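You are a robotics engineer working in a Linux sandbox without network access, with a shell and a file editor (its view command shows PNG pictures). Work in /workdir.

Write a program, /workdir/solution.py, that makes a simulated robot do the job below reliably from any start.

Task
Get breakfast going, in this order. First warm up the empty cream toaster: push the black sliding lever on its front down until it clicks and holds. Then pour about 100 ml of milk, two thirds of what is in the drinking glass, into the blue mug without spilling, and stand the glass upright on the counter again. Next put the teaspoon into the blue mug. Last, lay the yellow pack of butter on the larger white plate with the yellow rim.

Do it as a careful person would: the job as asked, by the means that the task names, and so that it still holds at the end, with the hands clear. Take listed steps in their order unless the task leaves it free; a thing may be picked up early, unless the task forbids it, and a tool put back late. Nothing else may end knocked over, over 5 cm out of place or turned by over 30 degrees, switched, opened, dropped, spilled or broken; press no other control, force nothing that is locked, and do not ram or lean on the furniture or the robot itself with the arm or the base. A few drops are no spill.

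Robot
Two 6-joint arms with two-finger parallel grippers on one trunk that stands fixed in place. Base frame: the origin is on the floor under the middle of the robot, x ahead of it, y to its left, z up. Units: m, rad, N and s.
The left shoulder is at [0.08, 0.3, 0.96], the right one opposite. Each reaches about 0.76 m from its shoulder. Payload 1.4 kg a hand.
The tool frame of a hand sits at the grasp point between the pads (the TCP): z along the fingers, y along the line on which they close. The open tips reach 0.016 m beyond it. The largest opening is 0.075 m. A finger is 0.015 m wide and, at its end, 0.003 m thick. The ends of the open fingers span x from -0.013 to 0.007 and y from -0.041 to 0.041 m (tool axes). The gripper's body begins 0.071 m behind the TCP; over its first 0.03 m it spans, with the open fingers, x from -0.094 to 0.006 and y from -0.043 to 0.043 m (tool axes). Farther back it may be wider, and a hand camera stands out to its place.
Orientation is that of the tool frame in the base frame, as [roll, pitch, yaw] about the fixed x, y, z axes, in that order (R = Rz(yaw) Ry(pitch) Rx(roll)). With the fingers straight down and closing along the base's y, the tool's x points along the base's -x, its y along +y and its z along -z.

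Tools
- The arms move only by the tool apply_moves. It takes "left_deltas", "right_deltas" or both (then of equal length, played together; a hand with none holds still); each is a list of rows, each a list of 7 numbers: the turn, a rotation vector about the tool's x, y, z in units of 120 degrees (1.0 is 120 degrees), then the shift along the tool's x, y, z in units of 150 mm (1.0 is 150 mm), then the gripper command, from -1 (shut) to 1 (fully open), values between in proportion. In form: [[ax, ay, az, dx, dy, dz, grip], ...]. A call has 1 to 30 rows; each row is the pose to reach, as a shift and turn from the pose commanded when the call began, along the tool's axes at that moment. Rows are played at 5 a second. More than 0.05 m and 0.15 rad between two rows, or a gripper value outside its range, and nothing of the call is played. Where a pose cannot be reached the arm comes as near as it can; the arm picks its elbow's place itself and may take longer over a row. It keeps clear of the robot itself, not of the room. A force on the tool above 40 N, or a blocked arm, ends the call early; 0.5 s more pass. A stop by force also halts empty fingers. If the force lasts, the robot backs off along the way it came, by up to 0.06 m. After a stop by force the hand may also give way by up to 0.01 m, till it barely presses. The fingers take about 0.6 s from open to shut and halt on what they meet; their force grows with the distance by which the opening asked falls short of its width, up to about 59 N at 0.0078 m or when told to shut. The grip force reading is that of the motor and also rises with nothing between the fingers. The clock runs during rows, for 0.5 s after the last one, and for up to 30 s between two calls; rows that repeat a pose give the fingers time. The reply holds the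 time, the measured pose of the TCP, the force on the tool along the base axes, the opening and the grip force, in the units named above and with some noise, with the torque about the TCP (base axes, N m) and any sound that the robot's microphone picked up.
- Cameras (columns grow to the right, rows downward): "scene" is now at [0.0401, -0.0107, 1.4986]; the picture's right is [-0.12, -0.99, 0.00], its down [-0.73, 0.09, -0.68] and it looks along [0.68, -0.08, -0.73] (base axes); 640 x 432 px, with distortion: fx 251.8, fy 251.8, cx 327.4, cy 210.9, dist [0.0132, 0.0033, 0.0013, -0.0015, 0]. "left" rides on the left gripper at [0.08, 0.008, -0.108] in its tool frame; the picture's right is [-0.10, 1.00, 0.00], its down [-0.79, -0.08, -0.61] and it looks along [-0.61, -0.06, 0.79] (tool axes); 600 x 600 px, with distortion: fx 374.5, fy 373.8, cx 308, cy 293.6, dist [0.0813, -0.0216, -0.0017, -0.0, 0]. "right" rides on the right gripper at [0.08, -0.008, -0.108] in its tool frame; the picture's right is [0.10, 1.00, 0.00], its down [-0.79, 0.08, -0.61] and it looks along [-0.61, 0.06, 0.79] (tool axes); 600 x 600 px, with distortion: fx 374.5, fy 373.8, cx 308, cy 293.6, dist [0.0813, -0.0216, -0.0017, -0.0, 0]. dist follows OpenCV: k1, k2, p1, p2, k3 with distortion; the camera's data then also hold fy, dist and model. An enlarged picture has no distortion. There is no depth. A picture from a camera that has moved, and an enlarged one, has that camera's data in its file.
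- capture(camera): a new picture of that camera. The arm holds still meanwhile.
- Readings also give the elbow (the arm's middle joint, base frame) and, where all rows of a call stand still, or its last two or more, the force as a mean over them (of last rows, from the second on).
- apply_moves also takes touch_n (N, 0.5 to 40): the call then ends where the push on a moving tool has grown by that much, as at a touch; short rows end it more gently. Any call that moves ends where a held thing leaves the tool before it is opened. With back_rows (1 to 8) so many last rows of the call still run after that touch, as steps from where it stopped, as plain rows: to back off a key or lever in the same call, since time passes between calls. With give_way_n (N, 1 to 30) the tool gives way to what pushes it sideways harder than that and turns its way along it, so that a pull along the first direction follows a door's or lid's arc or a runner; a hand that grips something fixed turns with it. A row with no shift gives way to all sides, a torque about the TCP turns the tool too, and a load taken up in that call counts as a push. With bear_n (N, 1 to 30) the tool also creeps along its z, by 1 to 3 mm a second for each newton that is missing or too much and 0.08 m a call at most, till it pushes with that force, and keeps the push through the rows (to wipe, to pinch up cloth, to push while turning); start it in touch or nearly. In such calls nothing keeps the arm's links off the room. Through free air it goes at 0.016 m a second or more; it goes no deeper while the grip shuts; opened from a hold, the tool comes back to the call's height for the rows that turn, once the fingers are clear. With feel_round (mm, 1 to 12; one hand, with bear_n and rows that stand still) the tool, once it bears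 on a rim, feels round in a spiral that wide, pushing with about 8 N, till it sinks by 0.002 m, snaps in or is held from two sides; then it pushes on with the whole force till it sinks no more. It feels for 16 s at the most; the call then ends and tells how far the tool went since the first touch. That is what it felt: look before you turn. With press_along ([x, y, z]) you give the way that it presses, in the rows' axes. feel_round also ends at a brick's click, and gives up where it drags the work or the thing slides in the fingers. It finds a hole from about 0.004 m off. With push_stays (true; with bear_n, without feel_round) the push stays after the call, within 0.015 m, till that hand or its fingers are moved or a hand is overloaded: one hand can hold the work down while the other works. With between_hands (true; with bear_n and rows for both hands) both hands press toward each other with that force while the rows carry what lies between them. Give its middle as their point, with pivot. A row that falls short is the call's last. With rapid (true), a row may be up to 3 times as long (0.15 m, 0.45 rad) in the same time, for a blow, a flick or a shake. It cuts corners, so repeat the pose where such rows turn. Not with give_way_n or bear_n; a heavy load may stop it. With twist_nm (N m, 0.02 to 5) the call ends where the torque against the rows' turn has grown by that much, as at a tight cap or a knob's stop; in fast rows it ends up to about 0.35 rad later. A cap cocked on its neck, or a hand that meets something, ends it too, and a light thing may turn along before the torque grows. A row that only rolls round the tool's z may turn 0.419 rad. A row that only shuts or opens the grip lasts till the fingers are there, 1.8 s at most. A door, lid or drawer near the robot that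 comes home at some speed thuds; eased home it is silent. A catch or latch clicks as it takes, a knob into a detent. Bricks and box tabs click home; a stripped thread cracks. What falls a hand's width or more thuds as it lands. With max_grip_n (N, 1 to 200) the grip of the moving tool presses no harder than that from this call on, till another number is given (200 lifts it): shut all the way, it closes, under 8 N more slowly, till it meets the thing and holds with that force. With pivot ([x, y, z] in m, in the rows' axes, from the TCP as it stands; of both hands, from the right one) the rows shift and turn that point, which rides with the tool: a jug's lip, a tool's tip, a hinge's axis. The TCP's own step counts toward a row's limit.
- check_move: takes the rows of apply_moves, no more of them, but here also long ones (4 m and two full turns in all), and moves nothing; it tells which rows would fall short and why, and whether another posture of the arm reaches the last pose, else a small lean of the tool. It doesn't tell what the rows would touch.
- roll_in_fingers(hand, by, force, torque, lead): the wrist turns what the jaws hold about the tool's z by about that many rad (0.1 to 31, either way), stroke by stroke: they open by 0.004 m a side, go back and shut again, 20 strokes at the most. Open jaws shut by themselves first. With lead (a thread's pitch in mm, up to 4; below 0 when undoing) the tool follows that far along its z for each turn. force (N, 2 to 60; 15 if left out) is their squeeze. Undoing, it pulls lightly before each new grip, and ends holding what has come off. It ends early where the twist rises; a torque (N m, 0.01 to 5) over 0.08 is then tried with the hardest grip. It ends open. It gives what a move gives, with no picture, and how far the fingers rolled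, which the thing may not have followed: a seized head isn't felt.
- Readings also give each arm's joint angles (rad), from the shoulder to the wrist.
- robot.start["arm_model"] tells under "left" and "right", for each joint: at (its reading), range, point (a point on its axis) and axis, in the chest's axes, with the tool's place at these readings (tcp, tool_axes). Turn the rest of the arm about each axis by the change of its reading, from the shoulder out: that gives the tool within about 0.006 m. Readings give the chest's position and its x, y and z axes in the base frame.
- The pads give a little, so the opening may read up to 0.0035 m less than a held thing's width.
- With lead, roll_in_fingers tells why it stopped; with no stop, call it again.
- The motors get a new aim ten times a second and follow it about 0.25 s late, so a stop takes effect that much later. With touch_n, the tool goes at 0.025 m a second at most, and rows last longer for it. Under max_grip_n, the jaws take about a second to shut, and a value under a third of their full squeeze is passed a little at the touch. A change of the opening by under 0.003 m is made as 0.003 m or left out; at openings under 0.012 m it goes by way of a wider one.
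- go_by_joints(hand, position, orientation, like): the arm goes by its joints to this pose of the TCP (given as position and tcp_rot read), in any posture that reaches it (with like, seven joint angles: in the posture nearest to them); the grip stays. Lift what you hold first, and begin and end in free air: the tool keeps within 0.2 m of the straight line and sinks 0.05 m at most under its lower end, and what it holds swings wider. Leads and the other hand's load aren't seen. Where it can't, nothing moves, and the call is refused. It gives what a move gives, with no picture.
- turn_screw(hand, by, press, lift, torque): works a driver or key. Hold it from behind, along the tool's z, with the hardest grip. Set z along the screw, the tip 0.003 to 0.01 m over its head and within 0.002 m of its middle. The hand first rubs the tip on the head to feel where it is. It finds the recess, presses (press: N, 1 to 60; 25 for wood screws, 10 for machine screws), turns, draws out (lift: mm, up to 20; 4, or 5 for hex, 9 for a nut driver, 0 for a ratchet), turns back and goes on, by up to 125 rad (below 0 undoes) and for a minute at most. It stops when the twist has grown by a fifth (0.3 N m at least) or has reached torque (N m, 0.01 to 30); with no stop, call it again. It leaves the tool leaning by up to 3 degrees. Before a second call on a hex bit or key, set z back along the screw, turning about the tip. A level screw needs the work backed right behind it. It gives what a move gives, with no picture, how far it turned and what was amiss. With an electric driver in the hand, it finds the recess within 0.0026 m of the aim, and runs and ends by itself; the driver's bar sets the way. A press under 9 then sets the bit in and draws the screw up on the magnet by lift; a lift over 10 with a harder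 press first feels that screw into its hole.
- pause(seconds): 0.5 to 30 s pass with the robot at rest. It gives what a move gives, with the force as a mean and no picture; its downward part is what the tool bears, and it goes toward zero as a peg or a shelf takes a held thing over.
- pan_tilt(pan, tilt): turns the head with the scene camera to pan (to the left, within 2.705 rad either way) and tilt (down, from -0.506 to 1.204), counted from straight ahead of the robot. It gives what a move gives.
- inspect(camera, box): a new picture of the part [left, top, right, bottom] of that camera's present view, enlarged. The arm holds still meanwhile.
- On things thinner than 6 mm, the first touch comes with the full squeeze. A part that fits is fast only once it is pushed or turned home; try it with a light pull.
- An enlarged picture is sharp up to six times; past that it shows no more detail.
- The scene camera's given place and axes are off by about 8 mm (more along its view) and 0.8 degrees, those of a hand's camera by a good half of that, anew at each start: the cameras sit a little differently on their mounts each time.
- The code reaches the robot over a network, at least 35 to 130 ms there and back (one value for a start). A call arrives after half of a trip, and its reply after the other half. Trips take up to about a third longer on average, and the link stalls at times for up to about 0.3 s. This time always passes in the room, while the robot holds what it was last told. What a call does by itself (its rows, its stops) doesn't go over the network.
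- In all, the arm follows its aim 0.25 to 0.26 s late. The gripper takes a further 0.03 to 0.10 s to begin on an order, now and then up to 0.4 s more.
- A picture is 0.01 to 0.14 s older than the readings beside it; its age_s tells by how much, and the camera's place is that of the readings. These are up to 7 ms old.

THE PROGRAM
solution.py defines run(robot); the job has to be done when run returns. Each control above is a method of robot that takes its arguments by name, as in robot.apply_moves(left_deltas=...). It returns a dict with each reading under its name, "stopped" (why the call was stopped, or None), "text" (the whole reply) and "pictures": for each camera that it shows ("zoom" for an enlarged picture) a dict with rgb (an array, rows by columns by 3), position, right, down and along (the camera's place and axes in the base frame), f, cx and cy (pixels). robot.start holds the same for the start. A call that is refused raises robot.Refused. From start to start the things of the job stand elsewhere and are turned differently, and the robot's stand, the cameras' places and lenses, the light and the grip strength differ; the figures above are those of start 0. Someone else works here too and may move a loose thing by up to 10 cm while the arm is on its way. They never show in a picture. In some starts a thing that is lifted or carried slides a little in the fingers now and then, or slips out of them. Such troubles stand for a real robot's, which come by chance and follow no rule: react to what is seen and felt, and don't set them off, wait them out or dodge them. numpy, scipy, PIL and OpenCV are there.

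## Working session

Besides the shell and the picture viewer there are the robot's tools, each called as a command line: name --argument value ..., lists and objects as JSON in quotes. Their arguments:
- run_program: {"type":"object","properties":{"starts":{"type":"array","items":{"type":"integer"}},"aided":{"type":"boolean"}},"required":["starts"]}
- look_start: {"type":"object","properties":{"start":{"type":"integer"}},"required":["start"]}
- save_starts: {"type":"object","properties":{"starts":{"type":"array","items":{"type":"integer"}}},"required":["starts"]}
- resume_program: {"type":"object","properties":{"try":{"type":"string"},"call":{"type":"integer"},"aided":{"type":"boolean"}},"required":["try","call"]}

Start 0 reads:
time_s: 0.0
left_position: [0.399, 0.3032, 0.8863]
left_tcp_rot: [3.132, 0.007, 3.142]
left_contact_force: [-0.7, 0.5, 0.1]
left_moment: [0.02, 0.01, -0.01]
left_opening: 0.075
left_grip_force: 0.2
left_joint angles: [-0.005, 0.466, 0.0, 1.623, 1.045, 1.58, -0.005]
left_elbow: [0.1979, 0.3011, 1.1962]
right_position: [0.3972, -0.2997, 0.8853]
right_tcp_rot: [-3.135, 0.003, -3.133]
right_contact_force: [-0.3, 0.6, 0.5]
right_moment: [0.0, 0.0, -0.03]
right_opening: 0.075
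right_grip_force: 0.1
right_joint angles: [0.005, 0.464, 0.0, 1.628, 1.045, 1.578, -0.005]
right_elbow: [0.1979, -0.2991, 1.196]
chest position: [-0.0001, -0.0, 0.9599]
chest axes: [[1.0, 0.0, 0.0], [0.0, 1.0, 0.0], [0.0, 0.0, 1.0]]
head pan, tilt: [-0.122, 0.82]
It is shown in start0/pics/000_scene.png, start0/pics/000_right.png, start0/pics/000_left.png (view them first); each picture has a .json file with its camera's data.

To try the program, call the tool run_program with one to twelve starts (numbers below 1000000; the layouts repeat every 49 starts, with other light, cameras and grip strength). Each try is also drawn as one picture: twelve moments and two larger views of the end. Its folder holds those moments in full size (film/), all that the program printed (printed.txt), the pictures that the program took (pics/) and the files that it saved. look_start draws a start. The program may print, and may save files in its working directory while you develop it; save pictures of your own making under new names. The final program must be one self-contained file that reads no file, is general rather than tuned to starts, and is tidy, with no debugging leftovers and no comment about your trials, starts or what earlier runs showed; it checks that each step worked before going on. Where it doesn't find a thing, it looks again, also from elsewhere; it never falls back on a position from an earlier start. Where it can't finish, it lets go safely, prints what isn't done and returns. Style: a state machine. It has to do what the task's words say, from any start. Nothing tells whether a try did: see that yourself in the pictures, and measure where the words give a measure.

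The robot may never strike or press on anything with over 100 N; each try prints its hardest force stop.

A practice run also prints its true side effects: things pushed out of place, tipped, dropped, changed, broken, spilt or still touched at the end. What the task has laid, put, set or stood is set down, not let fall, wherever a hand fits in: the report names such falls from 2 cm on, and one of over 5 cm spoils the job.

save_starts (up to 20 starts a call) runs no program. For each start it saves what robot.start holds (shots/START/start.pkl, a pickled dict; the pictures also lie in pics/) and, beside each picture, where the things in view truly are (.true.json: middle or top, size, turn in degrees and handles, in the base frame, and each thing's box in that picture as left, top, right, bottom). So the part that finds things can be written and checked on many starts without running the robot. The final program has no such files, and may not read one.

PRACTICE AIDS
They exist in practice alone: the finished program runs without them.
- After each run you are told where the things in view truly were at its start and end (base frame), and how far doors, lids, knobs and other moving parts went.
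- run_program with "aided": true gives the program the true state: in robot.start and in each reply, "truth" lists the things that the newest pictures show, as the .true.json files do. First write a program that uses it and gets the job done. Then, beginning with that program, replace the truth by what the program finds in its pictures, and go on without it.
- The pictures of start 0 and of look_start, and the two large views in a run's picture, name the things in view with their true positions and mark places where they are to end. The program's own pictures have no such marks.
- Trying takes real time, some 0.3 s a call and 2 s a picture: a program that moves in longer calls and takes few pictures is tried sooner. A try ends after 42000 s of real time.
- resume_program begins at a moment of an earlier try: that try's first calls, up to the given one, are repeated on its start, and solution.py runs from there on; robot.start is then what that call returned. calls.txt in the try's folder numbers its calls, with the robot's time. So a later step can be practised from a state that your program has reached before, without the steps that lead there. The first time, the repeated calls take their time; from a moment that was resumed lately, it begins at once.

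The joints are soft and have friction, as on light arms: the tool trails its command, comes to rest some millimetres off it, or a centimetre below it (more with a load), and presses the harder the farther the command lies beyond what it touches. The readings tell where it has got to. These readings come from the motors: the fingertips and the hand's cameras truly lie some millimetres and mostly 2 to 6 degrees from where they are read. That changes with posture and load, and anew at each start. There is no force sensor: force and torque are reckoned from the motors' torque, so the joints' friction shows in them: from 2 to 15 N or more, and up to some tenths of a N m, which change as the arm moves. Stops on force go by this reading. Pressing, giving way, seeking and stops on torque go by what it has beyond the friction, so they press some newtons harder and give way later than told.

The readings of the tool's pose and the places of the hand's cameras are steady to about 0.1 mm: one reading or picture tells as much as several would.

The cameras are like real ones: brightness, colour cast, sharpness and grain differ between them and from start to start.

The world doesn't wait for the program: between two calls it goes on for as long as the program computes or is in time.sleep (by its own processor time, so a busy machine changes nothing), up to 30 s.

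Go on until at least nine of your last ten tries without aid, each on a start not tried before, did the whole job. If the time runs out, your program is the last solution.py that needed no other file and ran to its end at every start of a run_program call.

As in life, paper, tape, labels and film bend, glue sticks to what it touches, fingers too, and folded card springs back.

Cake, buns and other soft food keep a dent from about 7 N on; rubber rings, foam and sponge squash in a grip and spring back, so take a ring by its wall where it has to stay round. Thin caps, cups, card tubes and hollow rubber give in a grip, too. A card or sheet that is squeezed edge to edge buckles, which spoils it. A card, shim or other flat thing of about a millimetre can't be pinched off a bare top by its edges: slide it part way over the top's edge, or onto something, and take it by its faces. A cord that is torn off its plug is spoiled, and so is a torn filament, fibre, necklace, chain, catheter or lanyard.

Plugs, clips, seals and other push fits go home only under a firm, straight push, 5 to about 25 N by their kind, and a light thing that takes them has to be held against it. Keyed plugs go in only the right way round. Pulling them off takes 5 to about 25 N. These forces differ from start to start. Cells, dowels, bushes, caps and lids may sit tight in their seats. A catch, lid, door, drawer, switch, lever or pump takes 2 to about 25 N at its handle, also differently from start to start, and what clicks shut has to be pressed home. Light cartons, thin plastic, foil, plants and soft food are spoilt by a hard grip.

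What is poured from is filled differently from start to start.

```bash
cd /workdir; ls -laR . | head -50; cat start0/pics/*.json; nproc; free -g; python3 -V; pip list 2>/dev/null
```

```text
.:
total 16
drwxr-xr-x  4 agent agent 4096 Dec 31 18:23 .
drwxr-xr-x 22 root  root  4096 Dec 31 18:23 ..
drwxr-xr-x  2 agent agent 4096 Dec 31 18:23 pics
drwxr-xr-x  3 agent agent 4096 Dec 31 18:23 start0

./pics:
total 8
drwxr-xr-x 2 agent agent 4096 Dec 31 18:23 .
drwxr-xr-x 4 agent agent 4096 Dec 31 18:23 ..

./start0:
total 12
drwxr-xr-x 3 agent agent 4096 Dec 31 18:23 .
drwxr-xr-x 4 agent agent 4096 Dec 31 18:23 ..
drwxr-xr-x 2 agent agent 4096 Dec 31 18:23 pics

./start0/pics:
total 1308
drwxr-xr-x 2 agent agent   4096 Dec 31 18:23 .
drwxr-xr-x 3 agent agent   4096 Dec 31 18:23 ..
-rw-r--r-- 1 agent agent    273 Jan  1  1970 000_left.json
-rw-r--r-- 1 agent agent 454711 Jan  1  1970 000_left.png
-rw-r--r-- 1 agent agent    277 Jan  1  1970 000_right.json
-rw-r--r-- 1 agent agent 385740 Jan  1  1970 000_right.png
-rw-r--r-- 1 agent agent    278 Jan  1  1970 000_scene.json
-rw-r--r-- 1 agent agent 468656 Jan  1  1970 000_scene.png
{"position": [0.3176, 0.3105, 0.9937], "right": [0.097, 0.9953, 0.008], "down": [0.7828, -0.0812, 0.6169], "along": [0.6147, -0.0535, -0.787], "f": 374.5, "cx": 308.0, "cy": 293.6, "fy": 373.8, "dist": [0.0813, -0.0216, -0.0017, -0.0, 0], "model": "radial", "age_s": 0.028}{"position": [0.3176, -0.3072, 0.9934], "right": [-0.1075, 0.9942, -0.0071], "down": [0.7847, 0.0893, 0.6134], "along": [0.6105, 0.0604, -0.7897], "f": 374.5, "cx": 308.0, "cy": 293.6, "fy": 373.8, "dist": [0.0813, -0.0216, -0.0017, -0.0, 0], "model": "radial", "age_s": 0.046}{"position": [0.0401, -0.0107, 1.4986], "right": [-0.1225, -0.9925, 0.0], "down": [-0.7263, 0.0896, -0.6815],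 "along": [0.6764, -0.0835, -0.7318], "f": 251.8, "cx": 327.4, "cy": 210.9, "fy": 251.8, "dist": [0.0132, 0.0033, 0.0013, -0.0015, 0], "model": "radial", "age_s": 0.031}2
               total        used        free      shared  buff/cache   available
Mem:               3           0           3           0           0           3
Swap:              0           0           0
Python 3.13.15
```

View /workdir/start0/pics/000_scene.png

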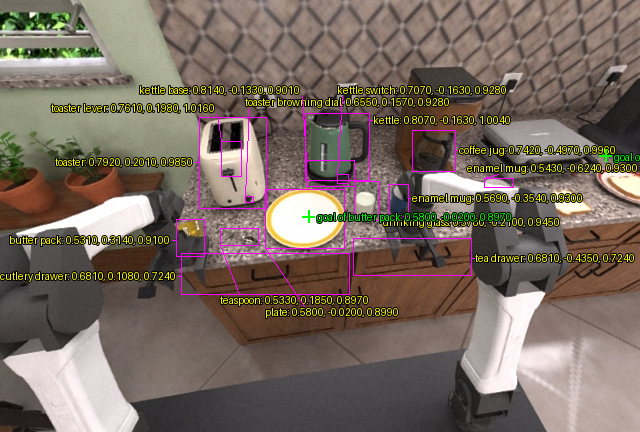

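View /workdir/start0/pics/000_right.png

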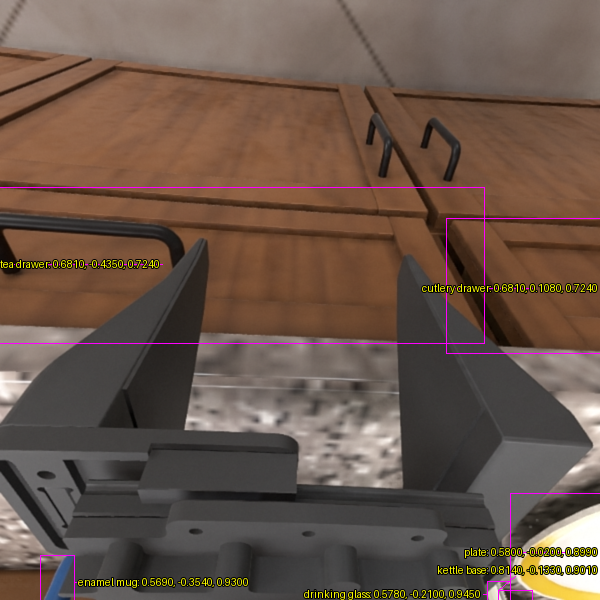

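View /workdir/start0/pics/000_left.png

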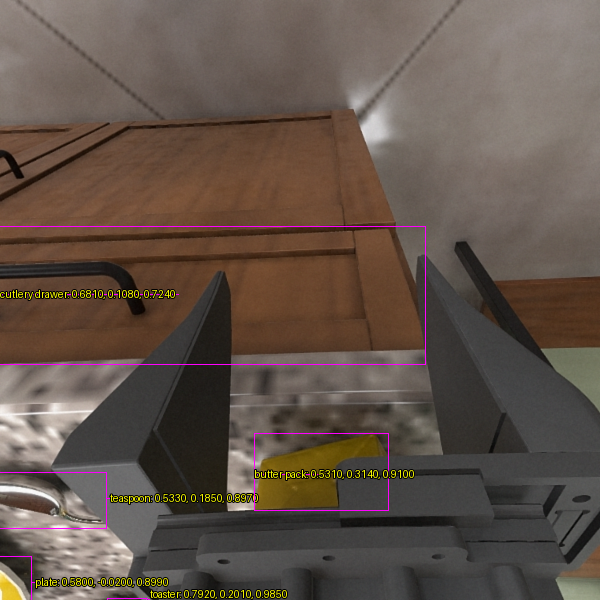

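save_starts --starts '[0,1,2,3,4,5,6,7,8,9,10,11,12,13,14,15,16,17,18,19]'

```text
shots/0: start.pkl, pics/000_scene.true.json, pics/000_right.true.json, pics/000_left.true.json
shots/1: start.pkl, pics/000_scene.true.json, pics/000_right.true.json, pics/000_left.true.json
shots/2: start.pkl, pics/000_scene.true.json, pics/000_right.true.json, pics/000_left.true.json
shots/3: start.pkl, pics/000_scene.true.json, pics/000_right.true.json, pics/000_left.true.json
shots/4: start.pkl, pics/000_scene.true.json, pics/000_right.true.json, pics/000_left.true.json
shots/5: start.pkl, pics/000_scene.true.json, pics/000_right.true.json, pics/000_left.true.json
shots/6: start.pkl, pics/000_scene.true.json, pics/000_right.true.json, pics/000_left.true.json
shots/7: start.pkl, pics/000_scene.true.json, pics/000_right.true.json, pics/000_left.true.json
shots/8: start.pkl, pics/000_scene.true.json, pics/000_right.true.json, pics/000_left.true.json
shots/9: start.pkl, pics/000_scene.true.json, pics/000_right.true.json, pics/000_left.true.json
shots/10: start.pkl, pics/000_scene.true.json, pics/000_right.true.json, pics/000_left.true.json
shots/11: start.pkl, pics/000_scene.true.json, pics/000_right.true.json, pics/000_left.true.json
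shots/12: start.pkl, pics/000_scene.true.json, pics/000_right.true.json, pics/000_left.true.json
shots/13: start.pkl, pics/000_scene.true.json, pics/000_right.true.json, pics/000_left.true.json
shots/14: start.pkl, pics/000_scene.true.json, pics/000_right.true.json, pics/000_left.true.json
shots/15: start.pkl, pics/000_scene.true.json, pics/000_right.true.json, pics/000_left.true.json
shots/16: start.pkl, pics/000_scene.true.json, pics/000_right.true.json, pics/000_left.true.json
shots/17: start.pkl, pics/000_scene.true.json, pics/000_right.true.json, pics/000_left.true.json
shots/18: start.pkl, pics/000_scene.true.json, pics/000_right.true.json, pics/000_left.true.json
shots/19: start.pkl, pics/000_scene.true.json, pics/000_right.true.json, pics/000_left.true.json
```

```bash
cd /workdir; ls -R shots | head -40; python3 -c "
import numpy, scipy, cv2, PIL; print(numpy.__version__, scipy.__version__, cv2.__version__, PIL.__version__)"; python3 -c "import matplotlib" ; python3 -c "import sklearn"; python3 -c "import torch"; which gcc g++
```

```text
shots:
0
1
10
11
12
13
14
15
16
17
18
19
2
3
4
5
6
7
8
9

shots/0:
pics
start.pkl

shots/0/pics:
000_left.json
000_left.png
000_left.true.json
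000_right.json
000_right.png
000_right.true.json
000_scene.json
000_scene.png
000_scene.true.json

shots/1:
pics
start.pkl
2.3.5 1.16.1 4.12.0 12.3.0Traceback (most recent call last):
  File "<string>", line 1, in <module>
    import matplotlib
ModuleNotFoundError: No module named 'matplotlib'
Traceback (most recent call last):
  File "<string>", line 1, in <module>
    import sklearn
ModuleNotFoundError: No module named 'sklearn'
Traceback (most recent call last):
  File "<string>", line 1, in <module>
    import torch
ModuleNotFoundError: No module named 'torch'
which: no gcc in (/usr/local/sbin:/usr/local/bin:/usr/sbin:/usr/bin:/sbin:/bin)
which: no g++ in (/usr/local/sbin:/usr/local/bin:/usr/sbin:/usr/bin:/sbin:/bin)
```

```bash
cd /workdir; cat shots/0/pics/000_scene.true.json; echo; python3 -c "
import pickle
d=pickle.load(open('shots/0/start.pkl','rb'))
for k,v in d.items():
    if k=='pictures':
        for c,p in v.items():
            print(c,{kk:(vv if kk!='rgb' else vv.shape) for kk,vv in p.items()})
    else: print(k,':',v)
"
```

```text
{"time_s": 0.0, "things": [{"name": "toaster lever", "centre": [0.761, 0.198, 1.016], "handles": [[0.643, 0.186, 1.053]], "moves": "slides", "axis": [0.0, 0.0, -1.0], "now": -0.0, "shut_open": [0.0, 0.076], "box": [221, 141, 241, 176]}, {"name": "drinking glass", "centre": [0.578, -0.21, 0.945], "size": [0.072, 0.068, 0.11], "yaw": -104.0, "tilt": 0, "foot_top_z": [0.89, 1.0], "box": [354, 181, 379, 220]}, {"name": "enamel mug", "centre": [0.569, -0.354, 0.93], "size": [0.121, 0.082, 0.08], "yaw": -106.0, "tilt": 0, "foot_top_z": [0.89, 0.97], "handles": [[0.554, -0.405, 0.936]], "box": [389, 184, 408, 216]}, {"name": "breakfast counter", "top": [0.77, -1.25, 0.89], "size": [3.22, 0.58], "yaw": -90.0}, {"name": "teaspoon",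 "centre": [0.533, 0.185, 0.897], "size": [0.14, 0.029, 0.014], "yaw": -124.0, "tilt": 0, "foot_top_z": [0.89, 0.904], "handles": [[0.544, 0.201, 0.897]], "box": [220, 228, 258, 245]}, {"name": "butter pack", "centre": [0.531, 0.314, 0.91], "size": [0.1, 0.062, 0.04], "yaw": 20.0, "tilt": 0, "foot_top_z": [0.89, 0.93], "box": [176, 219, 204, 256]}, {"name": "plate", "centre": [0.58, -0.02, 0.899], "size": [0.25, 0.25, 0.018], "yaw": 0.0, "tilt": 0, "foot_top_z": [0.89, 0.908], "box": [265, 189, 344, 248]}, {"name": "toaster browning dial", "centre": [0.655, 0.157, 0.928], "handles": [[0.655, 0.157, 0.928]], "moves": "turns", "axis": [0.99, 0.1, 0.0], "pivot": [0.661, 0.157, 0.928], "now": 100.0, "shut_open": [0.0, 250.0], "box": [245, 196, 253, 202]}, {"name": "kettle switch", "centre": [0.707, -0.163, 0.928], "handles": [[0.702, -0.164, 0.932]], "moves": "turns", "axis": [0.27, -0.96, 0.0], "pivot": [0.745, -0.152, 0.928], "now": 0.0, "shut_open": [0.0, 14.0], "box": [337, 174, 348, 183]}, {"name": "tea drawer", "centre": [0.681, -0.435, 0.724], "handles": [[0.447, -0.435, 0.776]], "moves": "slides", "axis": [-1.0, 0.0, 0.0], "now": 0.0, "shut_open": [0.0, 0.359], "box": [353, 238, 471, 275]}, {"name": "enamel mug", "centre": [0.543, -0.624, 0.93], "size": [0.121, 0.082, 0.08], "yaw": 160.0, "tilt": 0, "foot_top_z": [0.89, 0.97], "handles": [[0.492, -0.605, 0.936]], "box": [484, 178, 513, 187]}, {"name": "cutlery drawer", "centre": [0.681, 0.108, 0.724], "handles": [[0.447, 0.108, 0.776]], "moves": "slides", "axis": [-1.0, 0.0, 0.0], "now": 0.0, "shut_open": [0.0, 0.359], "box": [181, 253, 349, 294]}, {"name": "coffee jug", "centre": [0.742, -0.497, 0.996], "size": [0.173, 0.128, 0.132], "yaw": 176.0, "tilt": 0, "foot_top_z": [0.929, 1.062], "handles": [[0.666, -0.491,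 1.007]], "box": [412, 130, 455, 171]}, {"name": "toaster", "centre": [0.792, 0.201, 0.985], "size": [0.17, 0.27, 0.19], "yaw": -84.0, "tilt": 0, "foot_top_z": [0.89, 1.08], "box": [199, 117, 266, 208]}, {"name": "kettle", "centre": [0.807, -0.163, 1.004], "size": [0.219, 0.156, 0.196], "yaw": -104.0, "tilt": 0, "foot_top_z": [0.906, 1.102], "handles": [[0.784, -0.254, 1.019]], "box": [305, 113, 369, 180]}, {"name": "kettle base", "centre": [0.814, -0.133, 0.901], "size": [0.179, 0.179, 0.023], "yaw": -104.0, "tilt": 0, "foot_top_z": [0.89, 0.913], "box": [306, 160, 354, 186]}]}
stopped : None
text : time_s: 0.0
left_position: [0.399, 0.3032, 0.8863]
left_tcp_rot: [3.132, 0.007, 3.142]
left_contact_force: [-0.7, 0.5, 0.1]
left_moment: [0.02, 0.01, -0.01]
left_opening: 0.075
left_grip_force: 0.2
left_joint angles: [-0.005, 0.466, 0.0, 1.623, 1.045, 1.58, -0.005]
left_elbow: [0.1979, 0.3011, 1.1962]
right_position: [0.3972, -0.2997, 0.8853]
right_tcp_rot: [-3.135, 0.003, -3.133]
right_contact_force: [-0.3, 0.6, 0.5]
right_moment: [0.0, 0.0, -0.03]
right_opening: 0.075
right_grip_force: 0.1
right_joint angles: [0.005, 0.464, 0.0, 1.628, 1.045, 1.578, -0.005]
right_elbow: [0.1979, -0.2991, 1.196]
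chest position: [-0.0001, -0.0, 0.9599]
chest axes: [[1.0, 0.0, 0.0], [0.0, 1.0, 0.0], [0.0, 0.0, 1.0]]
head pan, tilt: [-0.122, 0.82]
time_s : 0.0
left_position : [0.399, 0.3032, 0.8863]
left_tcp_rot : [3.132, 0.007, 3.142]
left_contact_force : [-0.7, 0.5, 0.1]
left_moment : [0.02, 0.01, -0.01]
left_opening : 0.075
left_grip_force : 0.2
left_joint angles : [-0.005, 0.466, 0.0, 1.623, 1.045, 1.58, -0.005]
left_elbow : [0.1979, 0.3011, 1.1962]
right_position : [0.3972, -0.2997, 0.8853]
right_tcp_rot : [-3.135, 0.003, -3.133]
right_contact_force : [-0.3, 0.6, 0.5]
right_moment : [0.0, 0.0, -0.03]
right_opening : 0.075
right_grip_force : 0.1
right_joint angles : [0.005, 0.464, 0.0, 1.628, 1.045, 1.578, -0.005]
right_elbow : [0.1979, -0.2991, 1.196]
chest position : [-0.0001, -0.0, 0.9599]
chest axes : [[1.0, 0.0, 0.0], [0.0, 1.0, 0.0], [0.0, 0.0, 1.0]]
head pan, tilt : [-0.122, 0.82]
scene {'position': array([ 0.0401, -0.0107,  1.4986]), 'right': array([-0.1225, -0.9925,  0.    ]), 'down': array([-0.7263,  0.0896, -0.6815]), 'along': array([ 0.6764, -0.0835, -0.7318]), 'f': 251.8, 'cx': 327.4, 'cy': 210.9, 'fy': 251.8, 'dist': array([ 0.0132,  0.0033,  0.0013, -0.0015,  0.    ]), 'model': 'radial', 'age_s': 0.031, 'rgb': (432, 640, 3)}
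right {'position': array([ 0.3176, -0.3072,  0.9934]), 'right': array([-0.1075,  0.9942, -0.0071]), 'down': array([0.7847, 0.0893, 0.6134]), 'along': array([ 0.6105,  0.0604, -0.7897]), 'f': 374.5, 'cx': 308.0, 'cy': 293.6, 'fy': 373.8, 'dist': array([ 0.0813, -0.0216, -0.0017, -0.    ,  0.    ]), 'model': 'radial', 'age_s': 0.046, 'rgb': (600, 600, 3)}
left {'position': array([0.3176, 0.3105, 0.9937]), 'right': array([0.097 , 0.9953, 0.008 ]), 'down': array([ 0.7828, -0.0812,  0.6169]), 'along': array([ 0.6147, -0.0535, -0.787 ]), 'f': 374.5, 'cx': 308.0, 'cy': 293.6, 'fy': 373.8, 'dist': array([ 0.0813, -0.0216, -0.0017, -0.    ,  0.    ]), 'model': 'radial', 'age_s': 0.028, 'rgb': (600, 600, 3)}
arm_model : {'left': {'at': [-0.00524, 0.4653, 0.0, 1.62263, 1.04615, 1.579, -0.00559], 'range': [[-2.58309, 3.01942], [-1.53589, 2.05949], [0.0, 0.0], [0.03491, 3.05433], [-1.53589, 1.53589], [0.03491, 3.10669], [-2.05949, 2.05949]], 'point': [[0.06, 0.3, -0.0409], [0.08, 0.3001, 0.0], [0.08, 0.3001, 0.0], [0.1985, 0.3007, 0.2359], [0.4411, 0.302, 0.1669], [0.4811, 0.3022, 0.0932], [0.4419, 0.3023, 0.0576]], 'axis': [[0.0, 0.0, -1.0], [-0.0052, 1.0, 0.0], [0.0, 0.0, 0.0], [-0.0052, 1.0, 0.0], [-0.0052, 1.0, 0.0], [1.0, 0.0052, 0.0075], [-0.0075, -0.0082, 0.9999]], 'slides': [False, False, False, False, False, False, False], 'tcp': [0.3989, 0.3034, -0.0737], 'tool_axes': [[-1.0, 0.0004, -0.0075], [0.0004, 1.0, 0.0082], [0.0075, 0.0082, -0.9999]]}, 'right': {'at': [0.00436, 0.46496, 0.0, 1.62822, 1.04563, 1.57725, -0.00489], 'range': [[-2.58309, 3.01942], [-1.53589, 2.05949], [0.0, 0.0], [0.03491, 3.05433], [-1.53589, 1.53589], [0.03491, 3.10669], [-2.05949, 2.05949]], 'point': [[0.06, -0.3, -0.0409], [0.08, -0.2999, 0.0], [0.08, -0.2999, 0.0], [0.1984, -0.2994, 0.236], [0.4406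, -0.2983, 0.1657], [0.4803, -0.2981, 0.0918], [0.4409, -0.2986, 0.0564]], 'axis': [[0.0, 0.0, 1.0], [-0.0044, 1.0, 0.0], [0.0, 0.0, 0.0], [-0.0044, 1.0, 0.0], [-0.0044, 1.0, 0.0], [-1.0, -0.0044, -0.0027], [0.0027, -0.0065, -1.0]], 'slides': [False, False, False, False, False, False, False], 'tcp': [0.3973, -0.2998, -0.0747], 'tool_axes': [[-1.0, -0.0093, -0.0027], [-0.0093, 0.9999, -0.0065], [0.0027, -0.0065, -1.0]]}}
```

save_starts --starts '[20,21,22,23,24,25,26,27,28,29,30,31,32,33,34,35,36,37,38,39]'

```text
shots/20: start.pkl, pics/000_scene.true.json, pics/000_right.true.json, pics/000_left.true.json
shots/21: start.pkl, pics/000_scene.true.json, pics/000_right.true.json, pics/000_left.true.json
shots/22: start.pkl, pics/000_scene.true.json, pics/000_right.true.json, pics/000_left.true.json
shots/23: start.pkl, pics/000_scene.true.json, pics/000_right.true.json, pics/000_left.true.json
shots/24: start.pkl, pics/000_scene.true.json, pics/000_right.true.json, pics/000_left.true.json
shots/25: start.pkl, pics/000_scene.true.json, pics/000_right.true.json, pics/000_left.true.json
shots/26: start.pkl, pics/000_scene.true.json, pics/000_right.true.json, pics/000_left.true.json
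shots/27: start.pkl, pics/000_scene.true.json, pics/000_right.true.json, pics/000_left.true.json
shots/28: start.pkl, pics/000_scene.true.json, pics/000_right.true.json, pics/000_left.true.json
shots/29: start.pkl, pics/000_scene.true.json, pics/000_right.true.json, pics/000_left.true.json
shots/30: start.pkl, pics/000_scene.true.json, pics/000_right.true.json, pics/000_left.true.json
shots/31: start.pkl, pics/000_scene.true.json, pics/000_right.true.json, pics/000_left.true.json
shots/32: start.pkl, pics/000_scene.true.json, pics/000_right.true.json, pics/000_left.true.json
shots/33: start.pkl, pics/000_scene.true.json, pics/000_right.true.json, pics/000_left.true.json
shots/34: start.pkl, pics/000_scene.true.json, pics/000_right.true.json, pics/000_left.true.json
shots/35: start.pkl, pics/000_scene.true.json, pics/000_right.true.json, pics/000_left.true.json
shots/36: start.pkl, pics/000_scene.true.json, pics/000_right.true.json, pics/000_left.true.json
shots/37: start.pkl, pics/000_scene.true.json, pics/000_right.true.json, pics/000_left.true.json
shots/38: start.pkl, pics/000_scene.true.json, pics/000_right.true.json, pics/000_left.true.json
shots/39: start.pkl, pics/000_scene.true.json, pics/000_right.true.json, pics/000_left.true.json
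```

```bash
cd /workdir; cat > /tmp/lay.py <<'E'
import json,glob,pickle
for s in range(40):
    T={}
    d=pickle.load(open(f'shots/{s}/start.pkl','rb'))
    seen=[]
    for c in ['scene','left','right']:
        for t in json.load(open(f'shots/{s}/pics/000_{c}.true.json'))['things']:
            key=(t['name'],str(t.get('centre',t.get('top'))))
            if key not in seen: seen.append(key); T.setdefault(t['name'],[]).append(t)
    def f(n):
        return ' | '.join(f"{t['centre'][0]:.2f},{t['centre'][1]:+.2f} {t.get('yaw',0):+4.0f}" for t in T.get(n,[]))
    print(s,'ctr',T['breakfast counter'][0]['top'],T['breakfast counter'][0]['yaw'],'toaster',f('toaster'),'lever',T['toaster lever'][0]['handles'],'glass',f('drinking glass'),'mug',f('enamel mug'),'spoon',f('teaspoon'),'butter',f('butter pack'),'plate',f('plate'))
E
python3 /tmp/lay.py
python3 - <<'E'
import json,collections
S=collections.defaultdict(set)
for s in range(40):
    for t in json.load(open(f'/workdir/shots/{s}/pics/000_scene.true.json'))['things']:
        S[t['name']].add((str(t.get('size')),str(t.get('foot_top_z'))))
for k,v in S.items(): print(k,v)
E
```

```text
0 ctr [0.77, -1.25, 0.89] -90.0 toaster 0.79,+0.20  -84 lever [[0.643, 0.186, 1.053]] glass 0.58,-0.21 -104 mug 0.57,-0.35 -106 | 0.54,-0.62 +160 spoon 0.53,+0.18 -124 butter 0.53,+0.31  +20 plate 0.58,-0.02   +0
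1 ctr [0.77, -1.25, 0.89] -90.0 toaster  lever [[0.643, 0.186, 1.053]] glass 0.55,-0.24 +123 mug 0.55,-0.45 -116 | 0.54,-0.62 +160 spoon 0.51,+0.18  +38 butter 0.51,+0.33  +30 plate 0.58,-0.02   +0
toaster lever {('None', 'None')}
drinking glass {('[0.072, 0.068, 0.11]', '[0.89, 1.0]')}
enamel mug {('[0.121, 0.082, 0.08]', '[0.89, 0.97]')}
breakfast counter {('[3.22, 0.58]', 'None')}
teaspoon {('[0.14, 0.029, 0.014]', '[0.89, 0.904]')}
butter pack {('[0.1, 0.062, 0.04]', '[0.89, 0.93]')}
plate {('[0.25, 0.25, 0.018]', '[0.89, 0.908]')}
toaster browning dial {('None', 'None')}
kettle switch {('None', 'None')}
tea drawer {('None', 'None')}
cutlery drawer {('None', 'None')}
coffee jug {('[0.173, 0.128, 0.132]', '[0.929, 1.062]')}
toaster {('[0.17, 0.27, 0.19]', '[0.89, 1.08]')}
kettle {('[0.219, 0.156, 0.196]', '[0.906, 1.102]')}
kettle base {('[0.179, 0.179, 0.023]', '[0.89, 0.913]')}
toaster cancel button {('None', 'None')}
coffee machine switch {('None', 'None')}
mint tea box {('[0.12, 0.065, 0.075]', '[0.69, 0.765]')}
ginger tea box {('[0.12, 0.065, 0.075]', '[0.69, 0.765]')}Traceback (most recent call last):
  File "/tmp/lay.py", line 12, in <module>
    print(s,'ctr',T['breakfast counter'][0]['top'],T['breakfast counter'][0]['yaw'],'toaster',f('toaster'),'lever',T['toaster lever'][0]['handles'],'glass',f('drinking glass'),'mug',f('enamel mug'),'spoon',f('teaspoon'),'butter',f('butter pack'),'plate',f('plate'))
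                  ~^^^^^^^^^^^^^^^^^^^^^
KeyError: 'breakfast counter'
```

```bash
cd /workdir; python3 - <<'E'
import cv2,numpy as np
for k in range(2):
    ims=[cv2.imread(f'shots/{s}/pics/000_scene.png') for s in range(k*9,k*9+9)]
    print([i.shape for i in ims])
    cv2.imwrite(f'/tmp/m{k}.png',np.vstack([np.hstack(ims[i*3:i*3+3]) for i in range(3)]))
E
```

```text
[(432, 640, 3), (432, 640, 3), (432, 640, 3), (432, 640, 3), (432, 640, 3), (432, 640, 3), (432, 640, 3), (432, 640, 3), (432, 640, 3)]
[(432, 640, 3), (432, 640, 3), (432, 640, 3), (432, 640, 3), (432, 640, 3), (432, 640, 3), (432, 640, 3), (432, 640, 3), (432, 640, 3)]
```

View /tmp/m0.png

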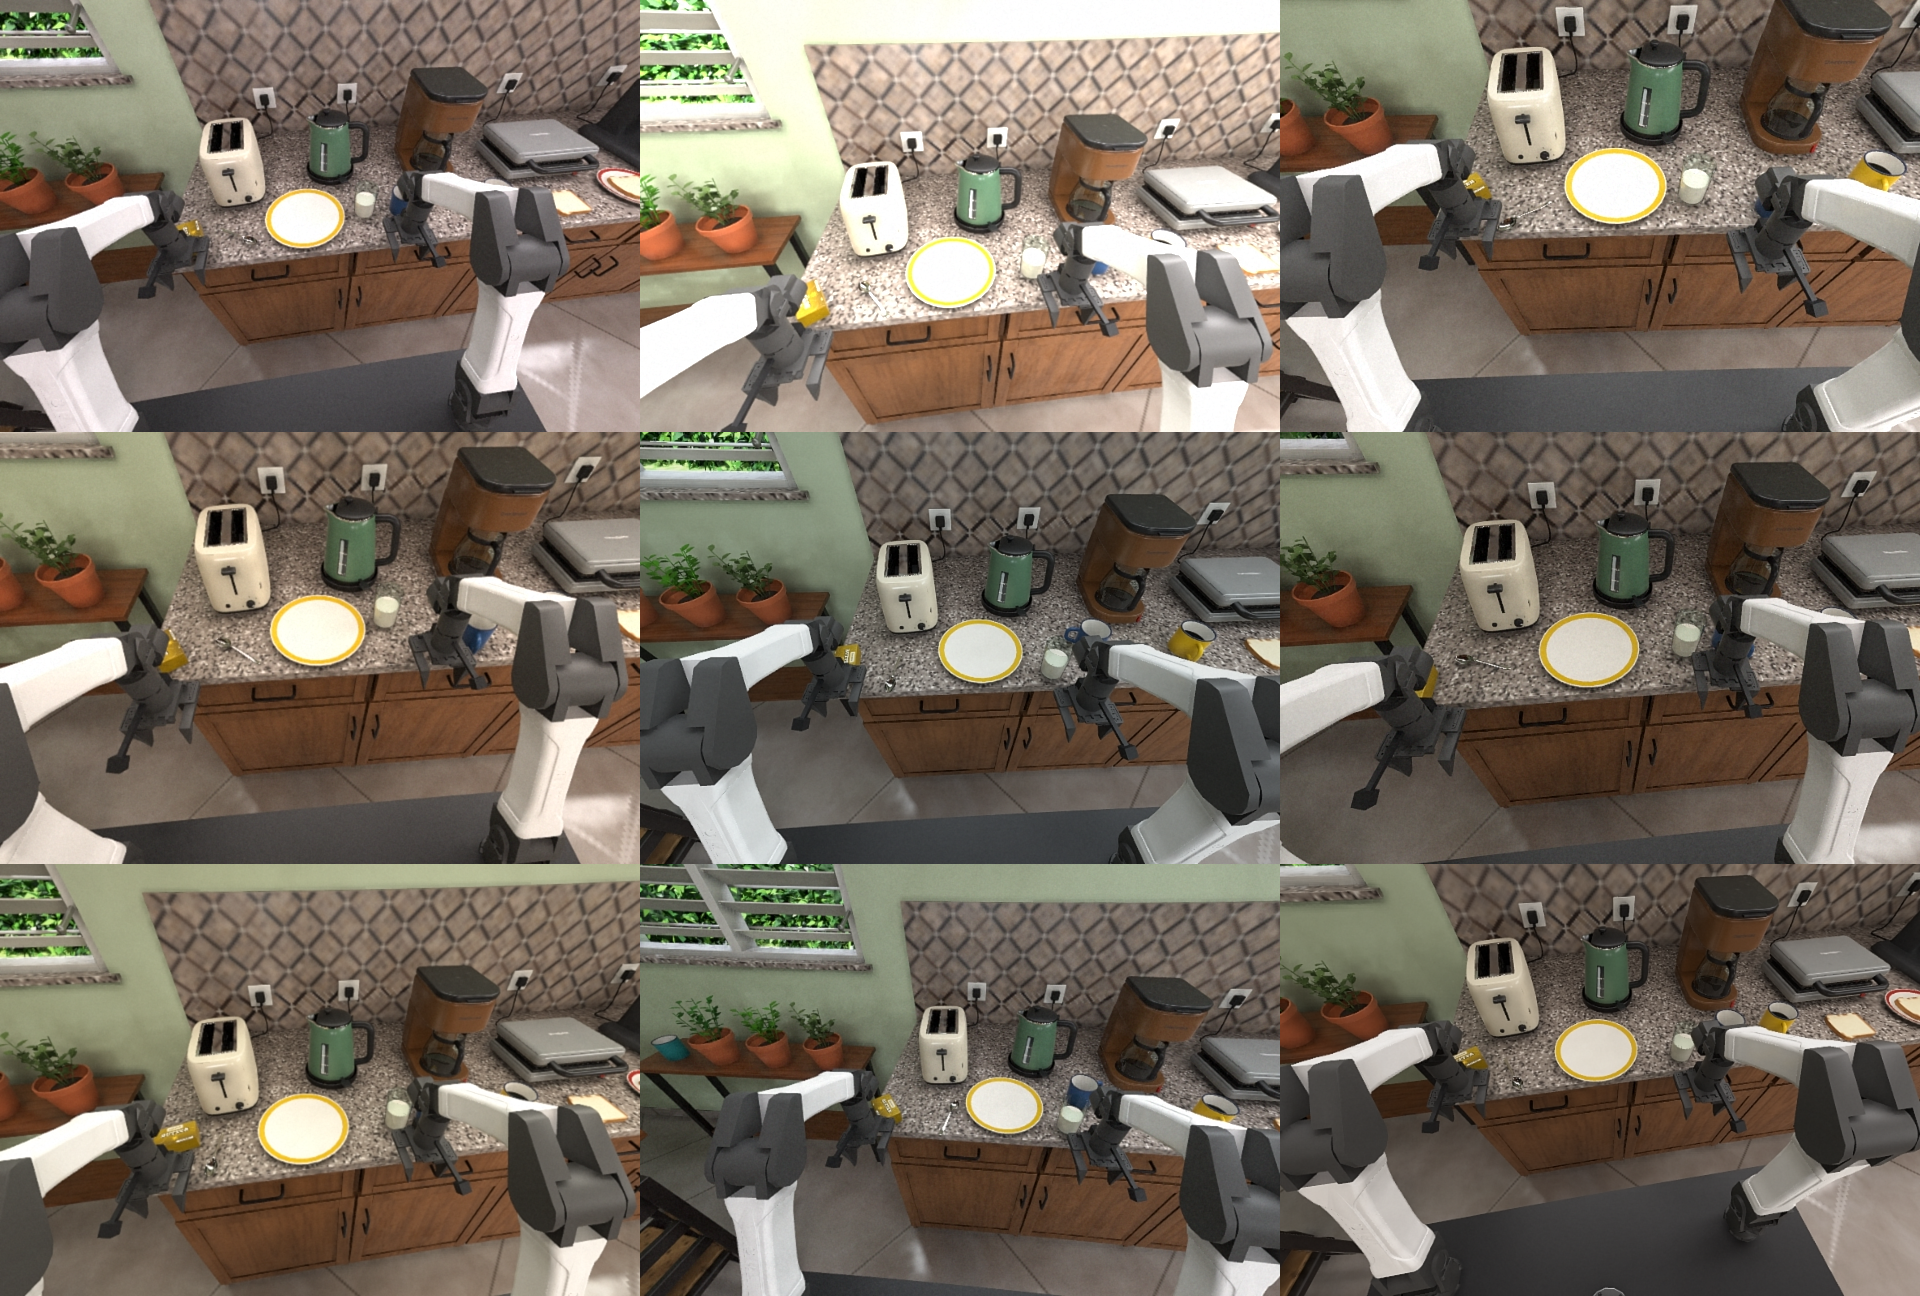

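```bash
cd /workdir; cat > /tmp/lay.py <<'E'
import json,glob,pickle
for s in range(40):
    T={}
    d=pickle.load(open(f'shots/{s}/start.pkl','rb'))
    seen=[]
    for c in ['scene','left','right']:
        for t in json.load(open(f'shots/{s}/pics/000_{c}.true.json'))['things']:
            key=(t['name'],str(t.get('centre',t.get('top'))))
            if key not in seen: seen.append(key); T.setdefault(t['name'],[]).append(t)
    def f(n):
        return '|'.join(f"{t['centre'][0]:.2f},{t['centre'][1]:+.2f} {t.get('yaw',0):+4.0f}" for t in T.get(n,[]))
    p=d['pictures']['scene']
    print(s,'lever',T['toaster lever'][0]['handles'][0],'G',f('drinking glass'),'M',f('enamel mug'),'S',f('teaspoon'),'B',f('butter pack'),'P',f('plate')[:10], 'f',p['f'],d['pictures']['left']['f'],p['position'].round(2),d['head pan, tilt'],d['chest position'])
E
python3 /tmp/lay.py

```

```text
0 lever [0.643, 0.186, 1.053] G 0.58,-0.21 -104 M 0.57,-0.35 -106|0.54,-0.62 +160 S 0.53,+0.18 -124 B 0.53,+0.31  +20 P 0.58,-0.02 f 251.8 374.5 [ 0.04 -0.01  1.5 ] [-0.122, 0.82] [-0.0001, -0.0, 0.9599]
1 lever [0.643, 0.186, 1.053] G 0.55,-0.24 +123 M 0.55,-0.45 -116|0.54,-0.62 +160 S 0.51,+0.18  +38 B 0.51,+0.33  +30 P 0.58,-0.02 f 272.7 374.5 [ 0.05 -0.01  1.51] [-0.11, 0.654] [0.0001, -0.0, 0.96]
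2 lever [0.643, 0.186, 1.053] G 0.54,-0.20   +0 M 0.49,-0.40  -90|0.54,-0.62 +160 S 0.49,+0.19 +128 B 0.55,+0.34  -52 P 0.58,-0.02 f 326.9 374.5 [ 0.04 -0.    1.49] [-0.035, 0.911] [0.0001, 0.0001, 0.9602]
3 lever [0.643, 0.186, 1.053] G 0.60,-0.20 -160 M 0.50,-0.41 +160|0.54,-0.62 +160 S 0.52,+0.18  +54 B 0.53,+0.35  +31 P 0.58,-0.02 f 307.1 374.5 [ 0.04 -0.01  1.49] [-0.073, 0.878] [-0.0001, -0.0, 0.9601]
4 lever [0.643, 0.136, 1.053] G 0.49,-0.26 +177 M 0.59,-0.38  +75 S 0.51,+0.17 +174 B 0.54,+0.31 -172 P 0.58,-0.07 f 271.2 374.5 [ 0.04 -0.    1.5 ] [-0.035, 0.826] [-0.0, -0.0001, 0.9601]
5 lever [0.643, 0.186, 1.053] G 0.56,-0.26  +13 M 0.55,-0.38 -164|0.54,-0.62 +160 S 0.56,+0.24  +74 B 0.49,+0.37 -177 P 0.58,-0.02 f 323.0 374.5 [ 0.04 -0.01  1.5 ] [-0.094, 0.824] [0.0001, -0.0001, 0.96]
6 lever [0.643, 0.186, 1.053] G 0.56,-0.28 -121 M 0.56,-0.40  -88|0.54,-0.62 +160 S 0.53,+0.21 +175 B 0.57,+0.31  -76 P 0.58,-0.02 f 281.8 374.5 [ 0.05 -0.01  1.51] [-0.136, 0.684] [0.0002, 0.0001, 0.96]
7 lever [0.693, 0.136, 1.053] G 0.55,-0.26 +114 M 0.68,-0.34  -69|0.59,-0.67 +160 S 0.56,+0.10  -15 B 0.56,+0.30 -142 P 0.63,-0.07 f 257.6 374.5 [0.05 0.01 1.51] [0.07, 0.712] [0.0002, 0.0002, 0.9599]
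8 lever [0.643, 0.186, 1.053] G 0.50,-0.30 +179 M 0.53,-0.47 -161|0.54,-0.62 +160 S 0.51,+0.19 -157 B 0.55,+0.32  -63 P 0.56,-0.06 f 263.4 374.5 [ 0.03 -0.01  1.49] [-0.145, 0.944] [-0.0, 0.0001, 0.96]
9 lever [0.643, 0.136, 1.053] G 0.55,-0.25 +176 M 0.56,-0.50  -91|0.54,-0.67 +160 S 0.52,+0.12   +3 B 0.52,+0.24  +62 P 0.58,-0.07 f 333.2 374.5 [ 0.05 -0.01  1.51] [-0.079, 0.661] [0.0001, 0.0, 0.96]
10 lever [0.693, 0.136, 1.053] G 0.61,-0.33  +25 M 0.59,-0.49  -76|0.59,-0.67 +160 S 0.56,+0.15 -165 B 0.59,+0.30  +14 P 0.63,-0.07 f 251.4 374.5 [0.05 0.01 1.51] [0.056, 0.712] [0.0001, -0.0, 0.96]
11 lever [0.643, 0.136, 1.053] G 0.54,-0.31 -103 M 0.53,-0.44  +63|0.54,-0.67 +160 S 0.50,+0.15 -157 B 0.57,+0.29 -105 P 0.58,-0.07 f 293.5 374.5 [ 0.04 -0.    1.51] [-0.007, 0.742] [-0.0, -0.0, 0.96]
12 lever [0.643, 0.186, 1.053] G 0.59,-0.20  -77 M 0.61,-0.32  +22|0.54,-0.62 +160 S 0.53,+0.20 +145 B 0.55,+0.32 +173 P 0.58,-0.02 f 256.4 374.5 [ 0.03 -0.01  1.49] [-0.112, 0.981] [-0.0001, -0.0, 0.96]
13 lever [0.643, 0.236, 1.053] G 0.61,-0.16 +166 M 0.51,-0.21  -86|0.54,-0.57 +160 S 0.51,+0.21  +19 B 0.53,+0.32  +46 P 0.58,+0.03 f 314.5 374.5 [0.05 0.01 1.51] [0.12, 0.703] [0.0001, -0.0, 0.9601]
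14 lever [0.693, 0.236, 1.053] G 0.56,-0.17  +78 M 0.56,-0.27 -172|0.59,-0.57 +160 S 0.59,+0.27  -55 B 0.59,+0.41  -84 P 0.63,+0.03 f 271.7 374.5 [ 0.03 -0.01  1.49] [-0.079, 0.918] [-0.0, -0.0001, 0.9601]
15 lever [0.643, 0.136, 1.053] G 0.52,-0.26  +90 M 0.56,-0.47 -133|0.54,-0.67 +160 S 0.50,+0.14 -174 B 0.58,+0.29  +89 P 0.58,-0.07 f 299.3 374.5 [ 0.03 -0.    1.49] [-0.031, 0.929] [0.0, 0.0, 0.9601]
16 lever [0.693, 0.186, 1.053] G 0.54,-0.20 +175 M 0.67,-0.29 -103|0.59,-0.62 +160 S 0.59,+0.22  -20 B 0.62,+0.36 +152 P 0.63,-0.02 f 274.3 374.5 [ 0.04 -0.01  1.49] [-0.127, 0.906] [-0.0002, -0.0001, 0.9598]
17 lever [0.643, 0.236, 1.053] G 0.48,-0.16  +77 M 0.58,-0.42  -82 S 0.54,+0.28 +140 B 0.54,+0.39  -10 P 0.58,+0.03 f 273.8 374.5 [0.04 0.01 1.5 ] [0.093, 0.85] [0.0001, -0.0, 0.9599]
18 lever [0.643, 0.236, 1.053] G 0.61,-0.16  +95 M 0.50,-0.23  -85|0.54,-0.57 +160 S 0.48,+0.26 -119 B 0.57,+0.41  -36 P 0.58,+0.03 f 307.6 374.5 [0.04 0.01 1.5 ] [0.089, 0.838] [0.0, -0.0, 0.9601]
19 lever [0.693, 0.186, 1.053] G 0.64,-0.21 +101 M 0.61,-0.42  -83|0.59,-0.62 +160 S 0.59,+0.21   -6 B 0.63,+0.33 +158 P 0.63,-0.02 f 249.8 374.5 [ 0.04 -0.01  1.49] [-0.093, 0.88] [0.0001, 0.0, 0.9601]
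20 lever [0.643, 0.186, 1.053] G 0.59,-0.20  -91 M 0.50,-0.32 +149|0.54,-0.62 +160 S 0.51,+0.17 -158 B 0.56,+0.29   -8 P 0.58,-0.02 f 302.9 374.5 [ 0.04 -0.01  1.5 ] [-0.063, 0.752] [0.0, -0.0001, 0.9598]
21 lever [0.643, 0.186, 1.053] G 0.61,-0.20   -3 M 0.58,-0.46 -102|0.54,-0.62 +160 S 0.57,+0.21  -63 B 0.50,+0.34  -21 P 0.58,-0.02 f 300.0 374.5 [ 0.05 -0.    1.51] [-0.014, 0.672] [0.0001, -0.0001, 0.9599]
22 lever [0.643, 0.186, 1.053] G 0.53,-0.25 -107 M 0.51,-0.40 -114|0.54,-0.62 +160 S 0.52,+0.21  -58 B 0.51,+0.35  -39 P 0.58,-0.02 f 291.6 374.5 [ 0.04 -0.    1.5 ] [-0.023, 0.838] [-0.0, -0.0001, 0.9599]
23 lever [0.643, 0.186, 1.053] G 0.49,-0.21 -120 M 0.50,-0.43  -45|0.54,-0.62 +160 S 0.52,+0.18  +45 B 0.58,+0.34 -107 P 0.58,-0.02 f 282.1 374.5 [ 0.04 -0.01  1.5 ] [-0.15, 0.845] [-0.0001, -0.0, 0.96]
24 lever [0.693, 0.236, 1.053] G 0.54,-0.25 +103 M 0.66,-0.24 +178|0.59,-0.57 +160 S 0.55,+0.24  +72 B 0.64,+0.35  -92 P 0.63,+0.03 f 309.5 374.5 [0.04 0.01 1.49] [0.11, 0.864] [0.0, 0.0, 0.9599]
25 lever [0.643, 0.236, 1.053] G 0.58,-0.15 -175 M 0.56,-0.41  -84|0.54,-0.57 +160 S 0.48,+0.28 +110 B 0.66,+0.40 -172 P 0.58,+0.03 f 265.0 374.5 [0.04 0.01 1.5 ] [0.108, 0.768] [0.0, 0.0, 0.96]
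26 lever [0.643, 0.186, 1.053] G 0.60,-0.21 -166 M 0.51,-0.39 -150|0.54,-0.62 +160 S 0.50,+0.19 +167 B 0.49,+0.37   -2 P 0.58,-0.02 f 273.7 374.5 [ 0.03 -0.01  1.49] [-0.096, 0.983] [-0.0, -0.0002, 0.96]
27 lever [0.643, 0.236, 1.053] G 0.56,-0.14 +176 M 0.51,-0.40 -111|0.54,-0.57 +160 S 0.54,+0.24  -41 B 0.51,+0.38  -19 P 0.58,+0.03 f 271.3 374.5 [ 0.05 -0.    1.51] [-0.026, 0.731] [-0.0001, 0.0001, 0.9599]
28 lever [0.643, 0.236, 1.053] G 0.54,-0.20  +73 M 0.53,-0.33  +62|0.54,-0.57 +160 S 0.53,+0.22 -161 B 0.52,+0.38  -83 P 0.58,+0.03 f 304.6 374.5 [0.04 0.   1.5 ] [0.003, 0.843] [0.0001, 0.0001, 0.9601]
29 lever [0.643, 0.236, 1.053] G 0.57,-0.15 +170 M 0.51,-0.37 -154|0.54,-0.57 +160 S 0.55,+0.24 +162 B 0.56,+0.37  -30 P 0.58,+0.03 f 331.3 374.5 [0.04 0.   1.5 ] [0.026, 0.824] [0.0, 0.0001, 0.96]
30 lever [0.693, 0.236, 1.053] G 0.55,-0.16  +75 M 0.56,-0.33 +125|0.59,-0.57 +160 S 0.57,+0.24  -16 B 0.57,+0.37 -110 P 0.63,+0.03 f 255.4 374.5 [0.05 0.   1.51] [0.042, 0.656] [0.0, 0.0001, 0.96]
31 lever [0.643, 0.186, 1.053] G 0.63,-0.21  -87 M 0.49,-0.38  +92|0.54,-0.62 +160 S 0.57,+0.18  +42 B 0.58,+0.34 +105 P 0.58,-0.02 f 251.4 374.5 [ 0.05 -0.02  1.51] [-0.215, 0.654] [-0.0, -0.0001, 0.9601]
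32 lever [0.643, 0.186, 1.053] G 0.57,-0.21 +170 M 0.60,-0.34  +74|0.54,-0.62 +160 S 0.50,+0.20 -146 B 0.60,+0.35  -91 P 0.58,-0.02 f 274.7 374.5 [0.05 0.01 1.51] [0.112, 0.668] [0.0001, -0.0001, 0.9599]
33 lever [0.643, 0.186, 1.053] G 0.51,-0.24   -3 M 0.56,-0.36 -100|0.54,-0.62 +160 S 0.51,+0.20  -26 B 0.58,+0.36  -76 P 0.58,-0.02 f 303.5 374.5 [ 0.04 -0.    1.5 ] [-0.012, 0.813] [-0.0001, -0.0, 0.9601]
34 lever [0.693, 0.186, 1.053] G 0.58,-0.21 +175 M 0.55,-0.42  +74|0.59,-0.62 +160 S 0.61,+0.17 +177 B 0.60,+0.35  -22 P 0.63,-0.02 f 330.7 374.5 [ 0.04 -0.    1.5 ] [-0.052, 0.77] [0.0001, 0.0, 0.9599]
35 lever [0.643, 0.136, 1.053] G 0.54,-0.25   +0 M 0.54,-0.37  -33 S 0.53,+0.14   +8 B 0.58,+0.25  +94 P 0.58,-0.07 f 289.1 374.5 [ 0.04 -0.02  1.51] [-0.216, 0.721] [0.0001, 0.0001, 0.9599]
36 lever [0.643, 0.236, 1.053] G 0.59,-0.16 -170 M 0.50,-0.31 +121|0.54,-0.57 +160 S 0.57,+0.25 +101 B 0.60,+0.42 +157 P 0.58,+0.03 f 258.4 374.5 [ 0.03 -0.01  1.49] [-0.08, 0.923] [-0.0002, 0.0, 0.96]
37 lever [0.693, 0.236, 1.053] G 0.59,-0.18 -154 M 0.55,-0.31  -21|0.59,-0.57 +160 S 0.61,+0.28  -15 B 0.61,+0.38 +139 P 0.63,+0.03 f 262.0 374.5 [ 0.05 -0.    1.52] [0.0, 0.614] [-0.0, -0.0002, 0.9599]
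38 lever [0.643, 0.186, 1.053] G 0.59,-0.20  -77 M 0.50,-0.45 -176|0.54,-0.62 +160 S 0.54,+0.18  -31 B 0.55,+0.31 +166 P 0.58,-0.02 f 330.2 374.5 [ 0.04 -0.01  1.49] [-0.113, 0.906] [-0.0001, 0.0001, 0.9599]
39 lever [0.643, 0.186, 1.053] G 0.48,-0.22   +4 M 0.55,-0.45 +177|0.54,-0.62 +160 S 0.56,+0.18 -147 B 0.55,+0.34  +25 P 0.58,-0.02 f 329.9 374.5 [ 0.05 -0.01  1.51] [-0.117, 0.668] [-0.0, -0.0, 0.96]
```

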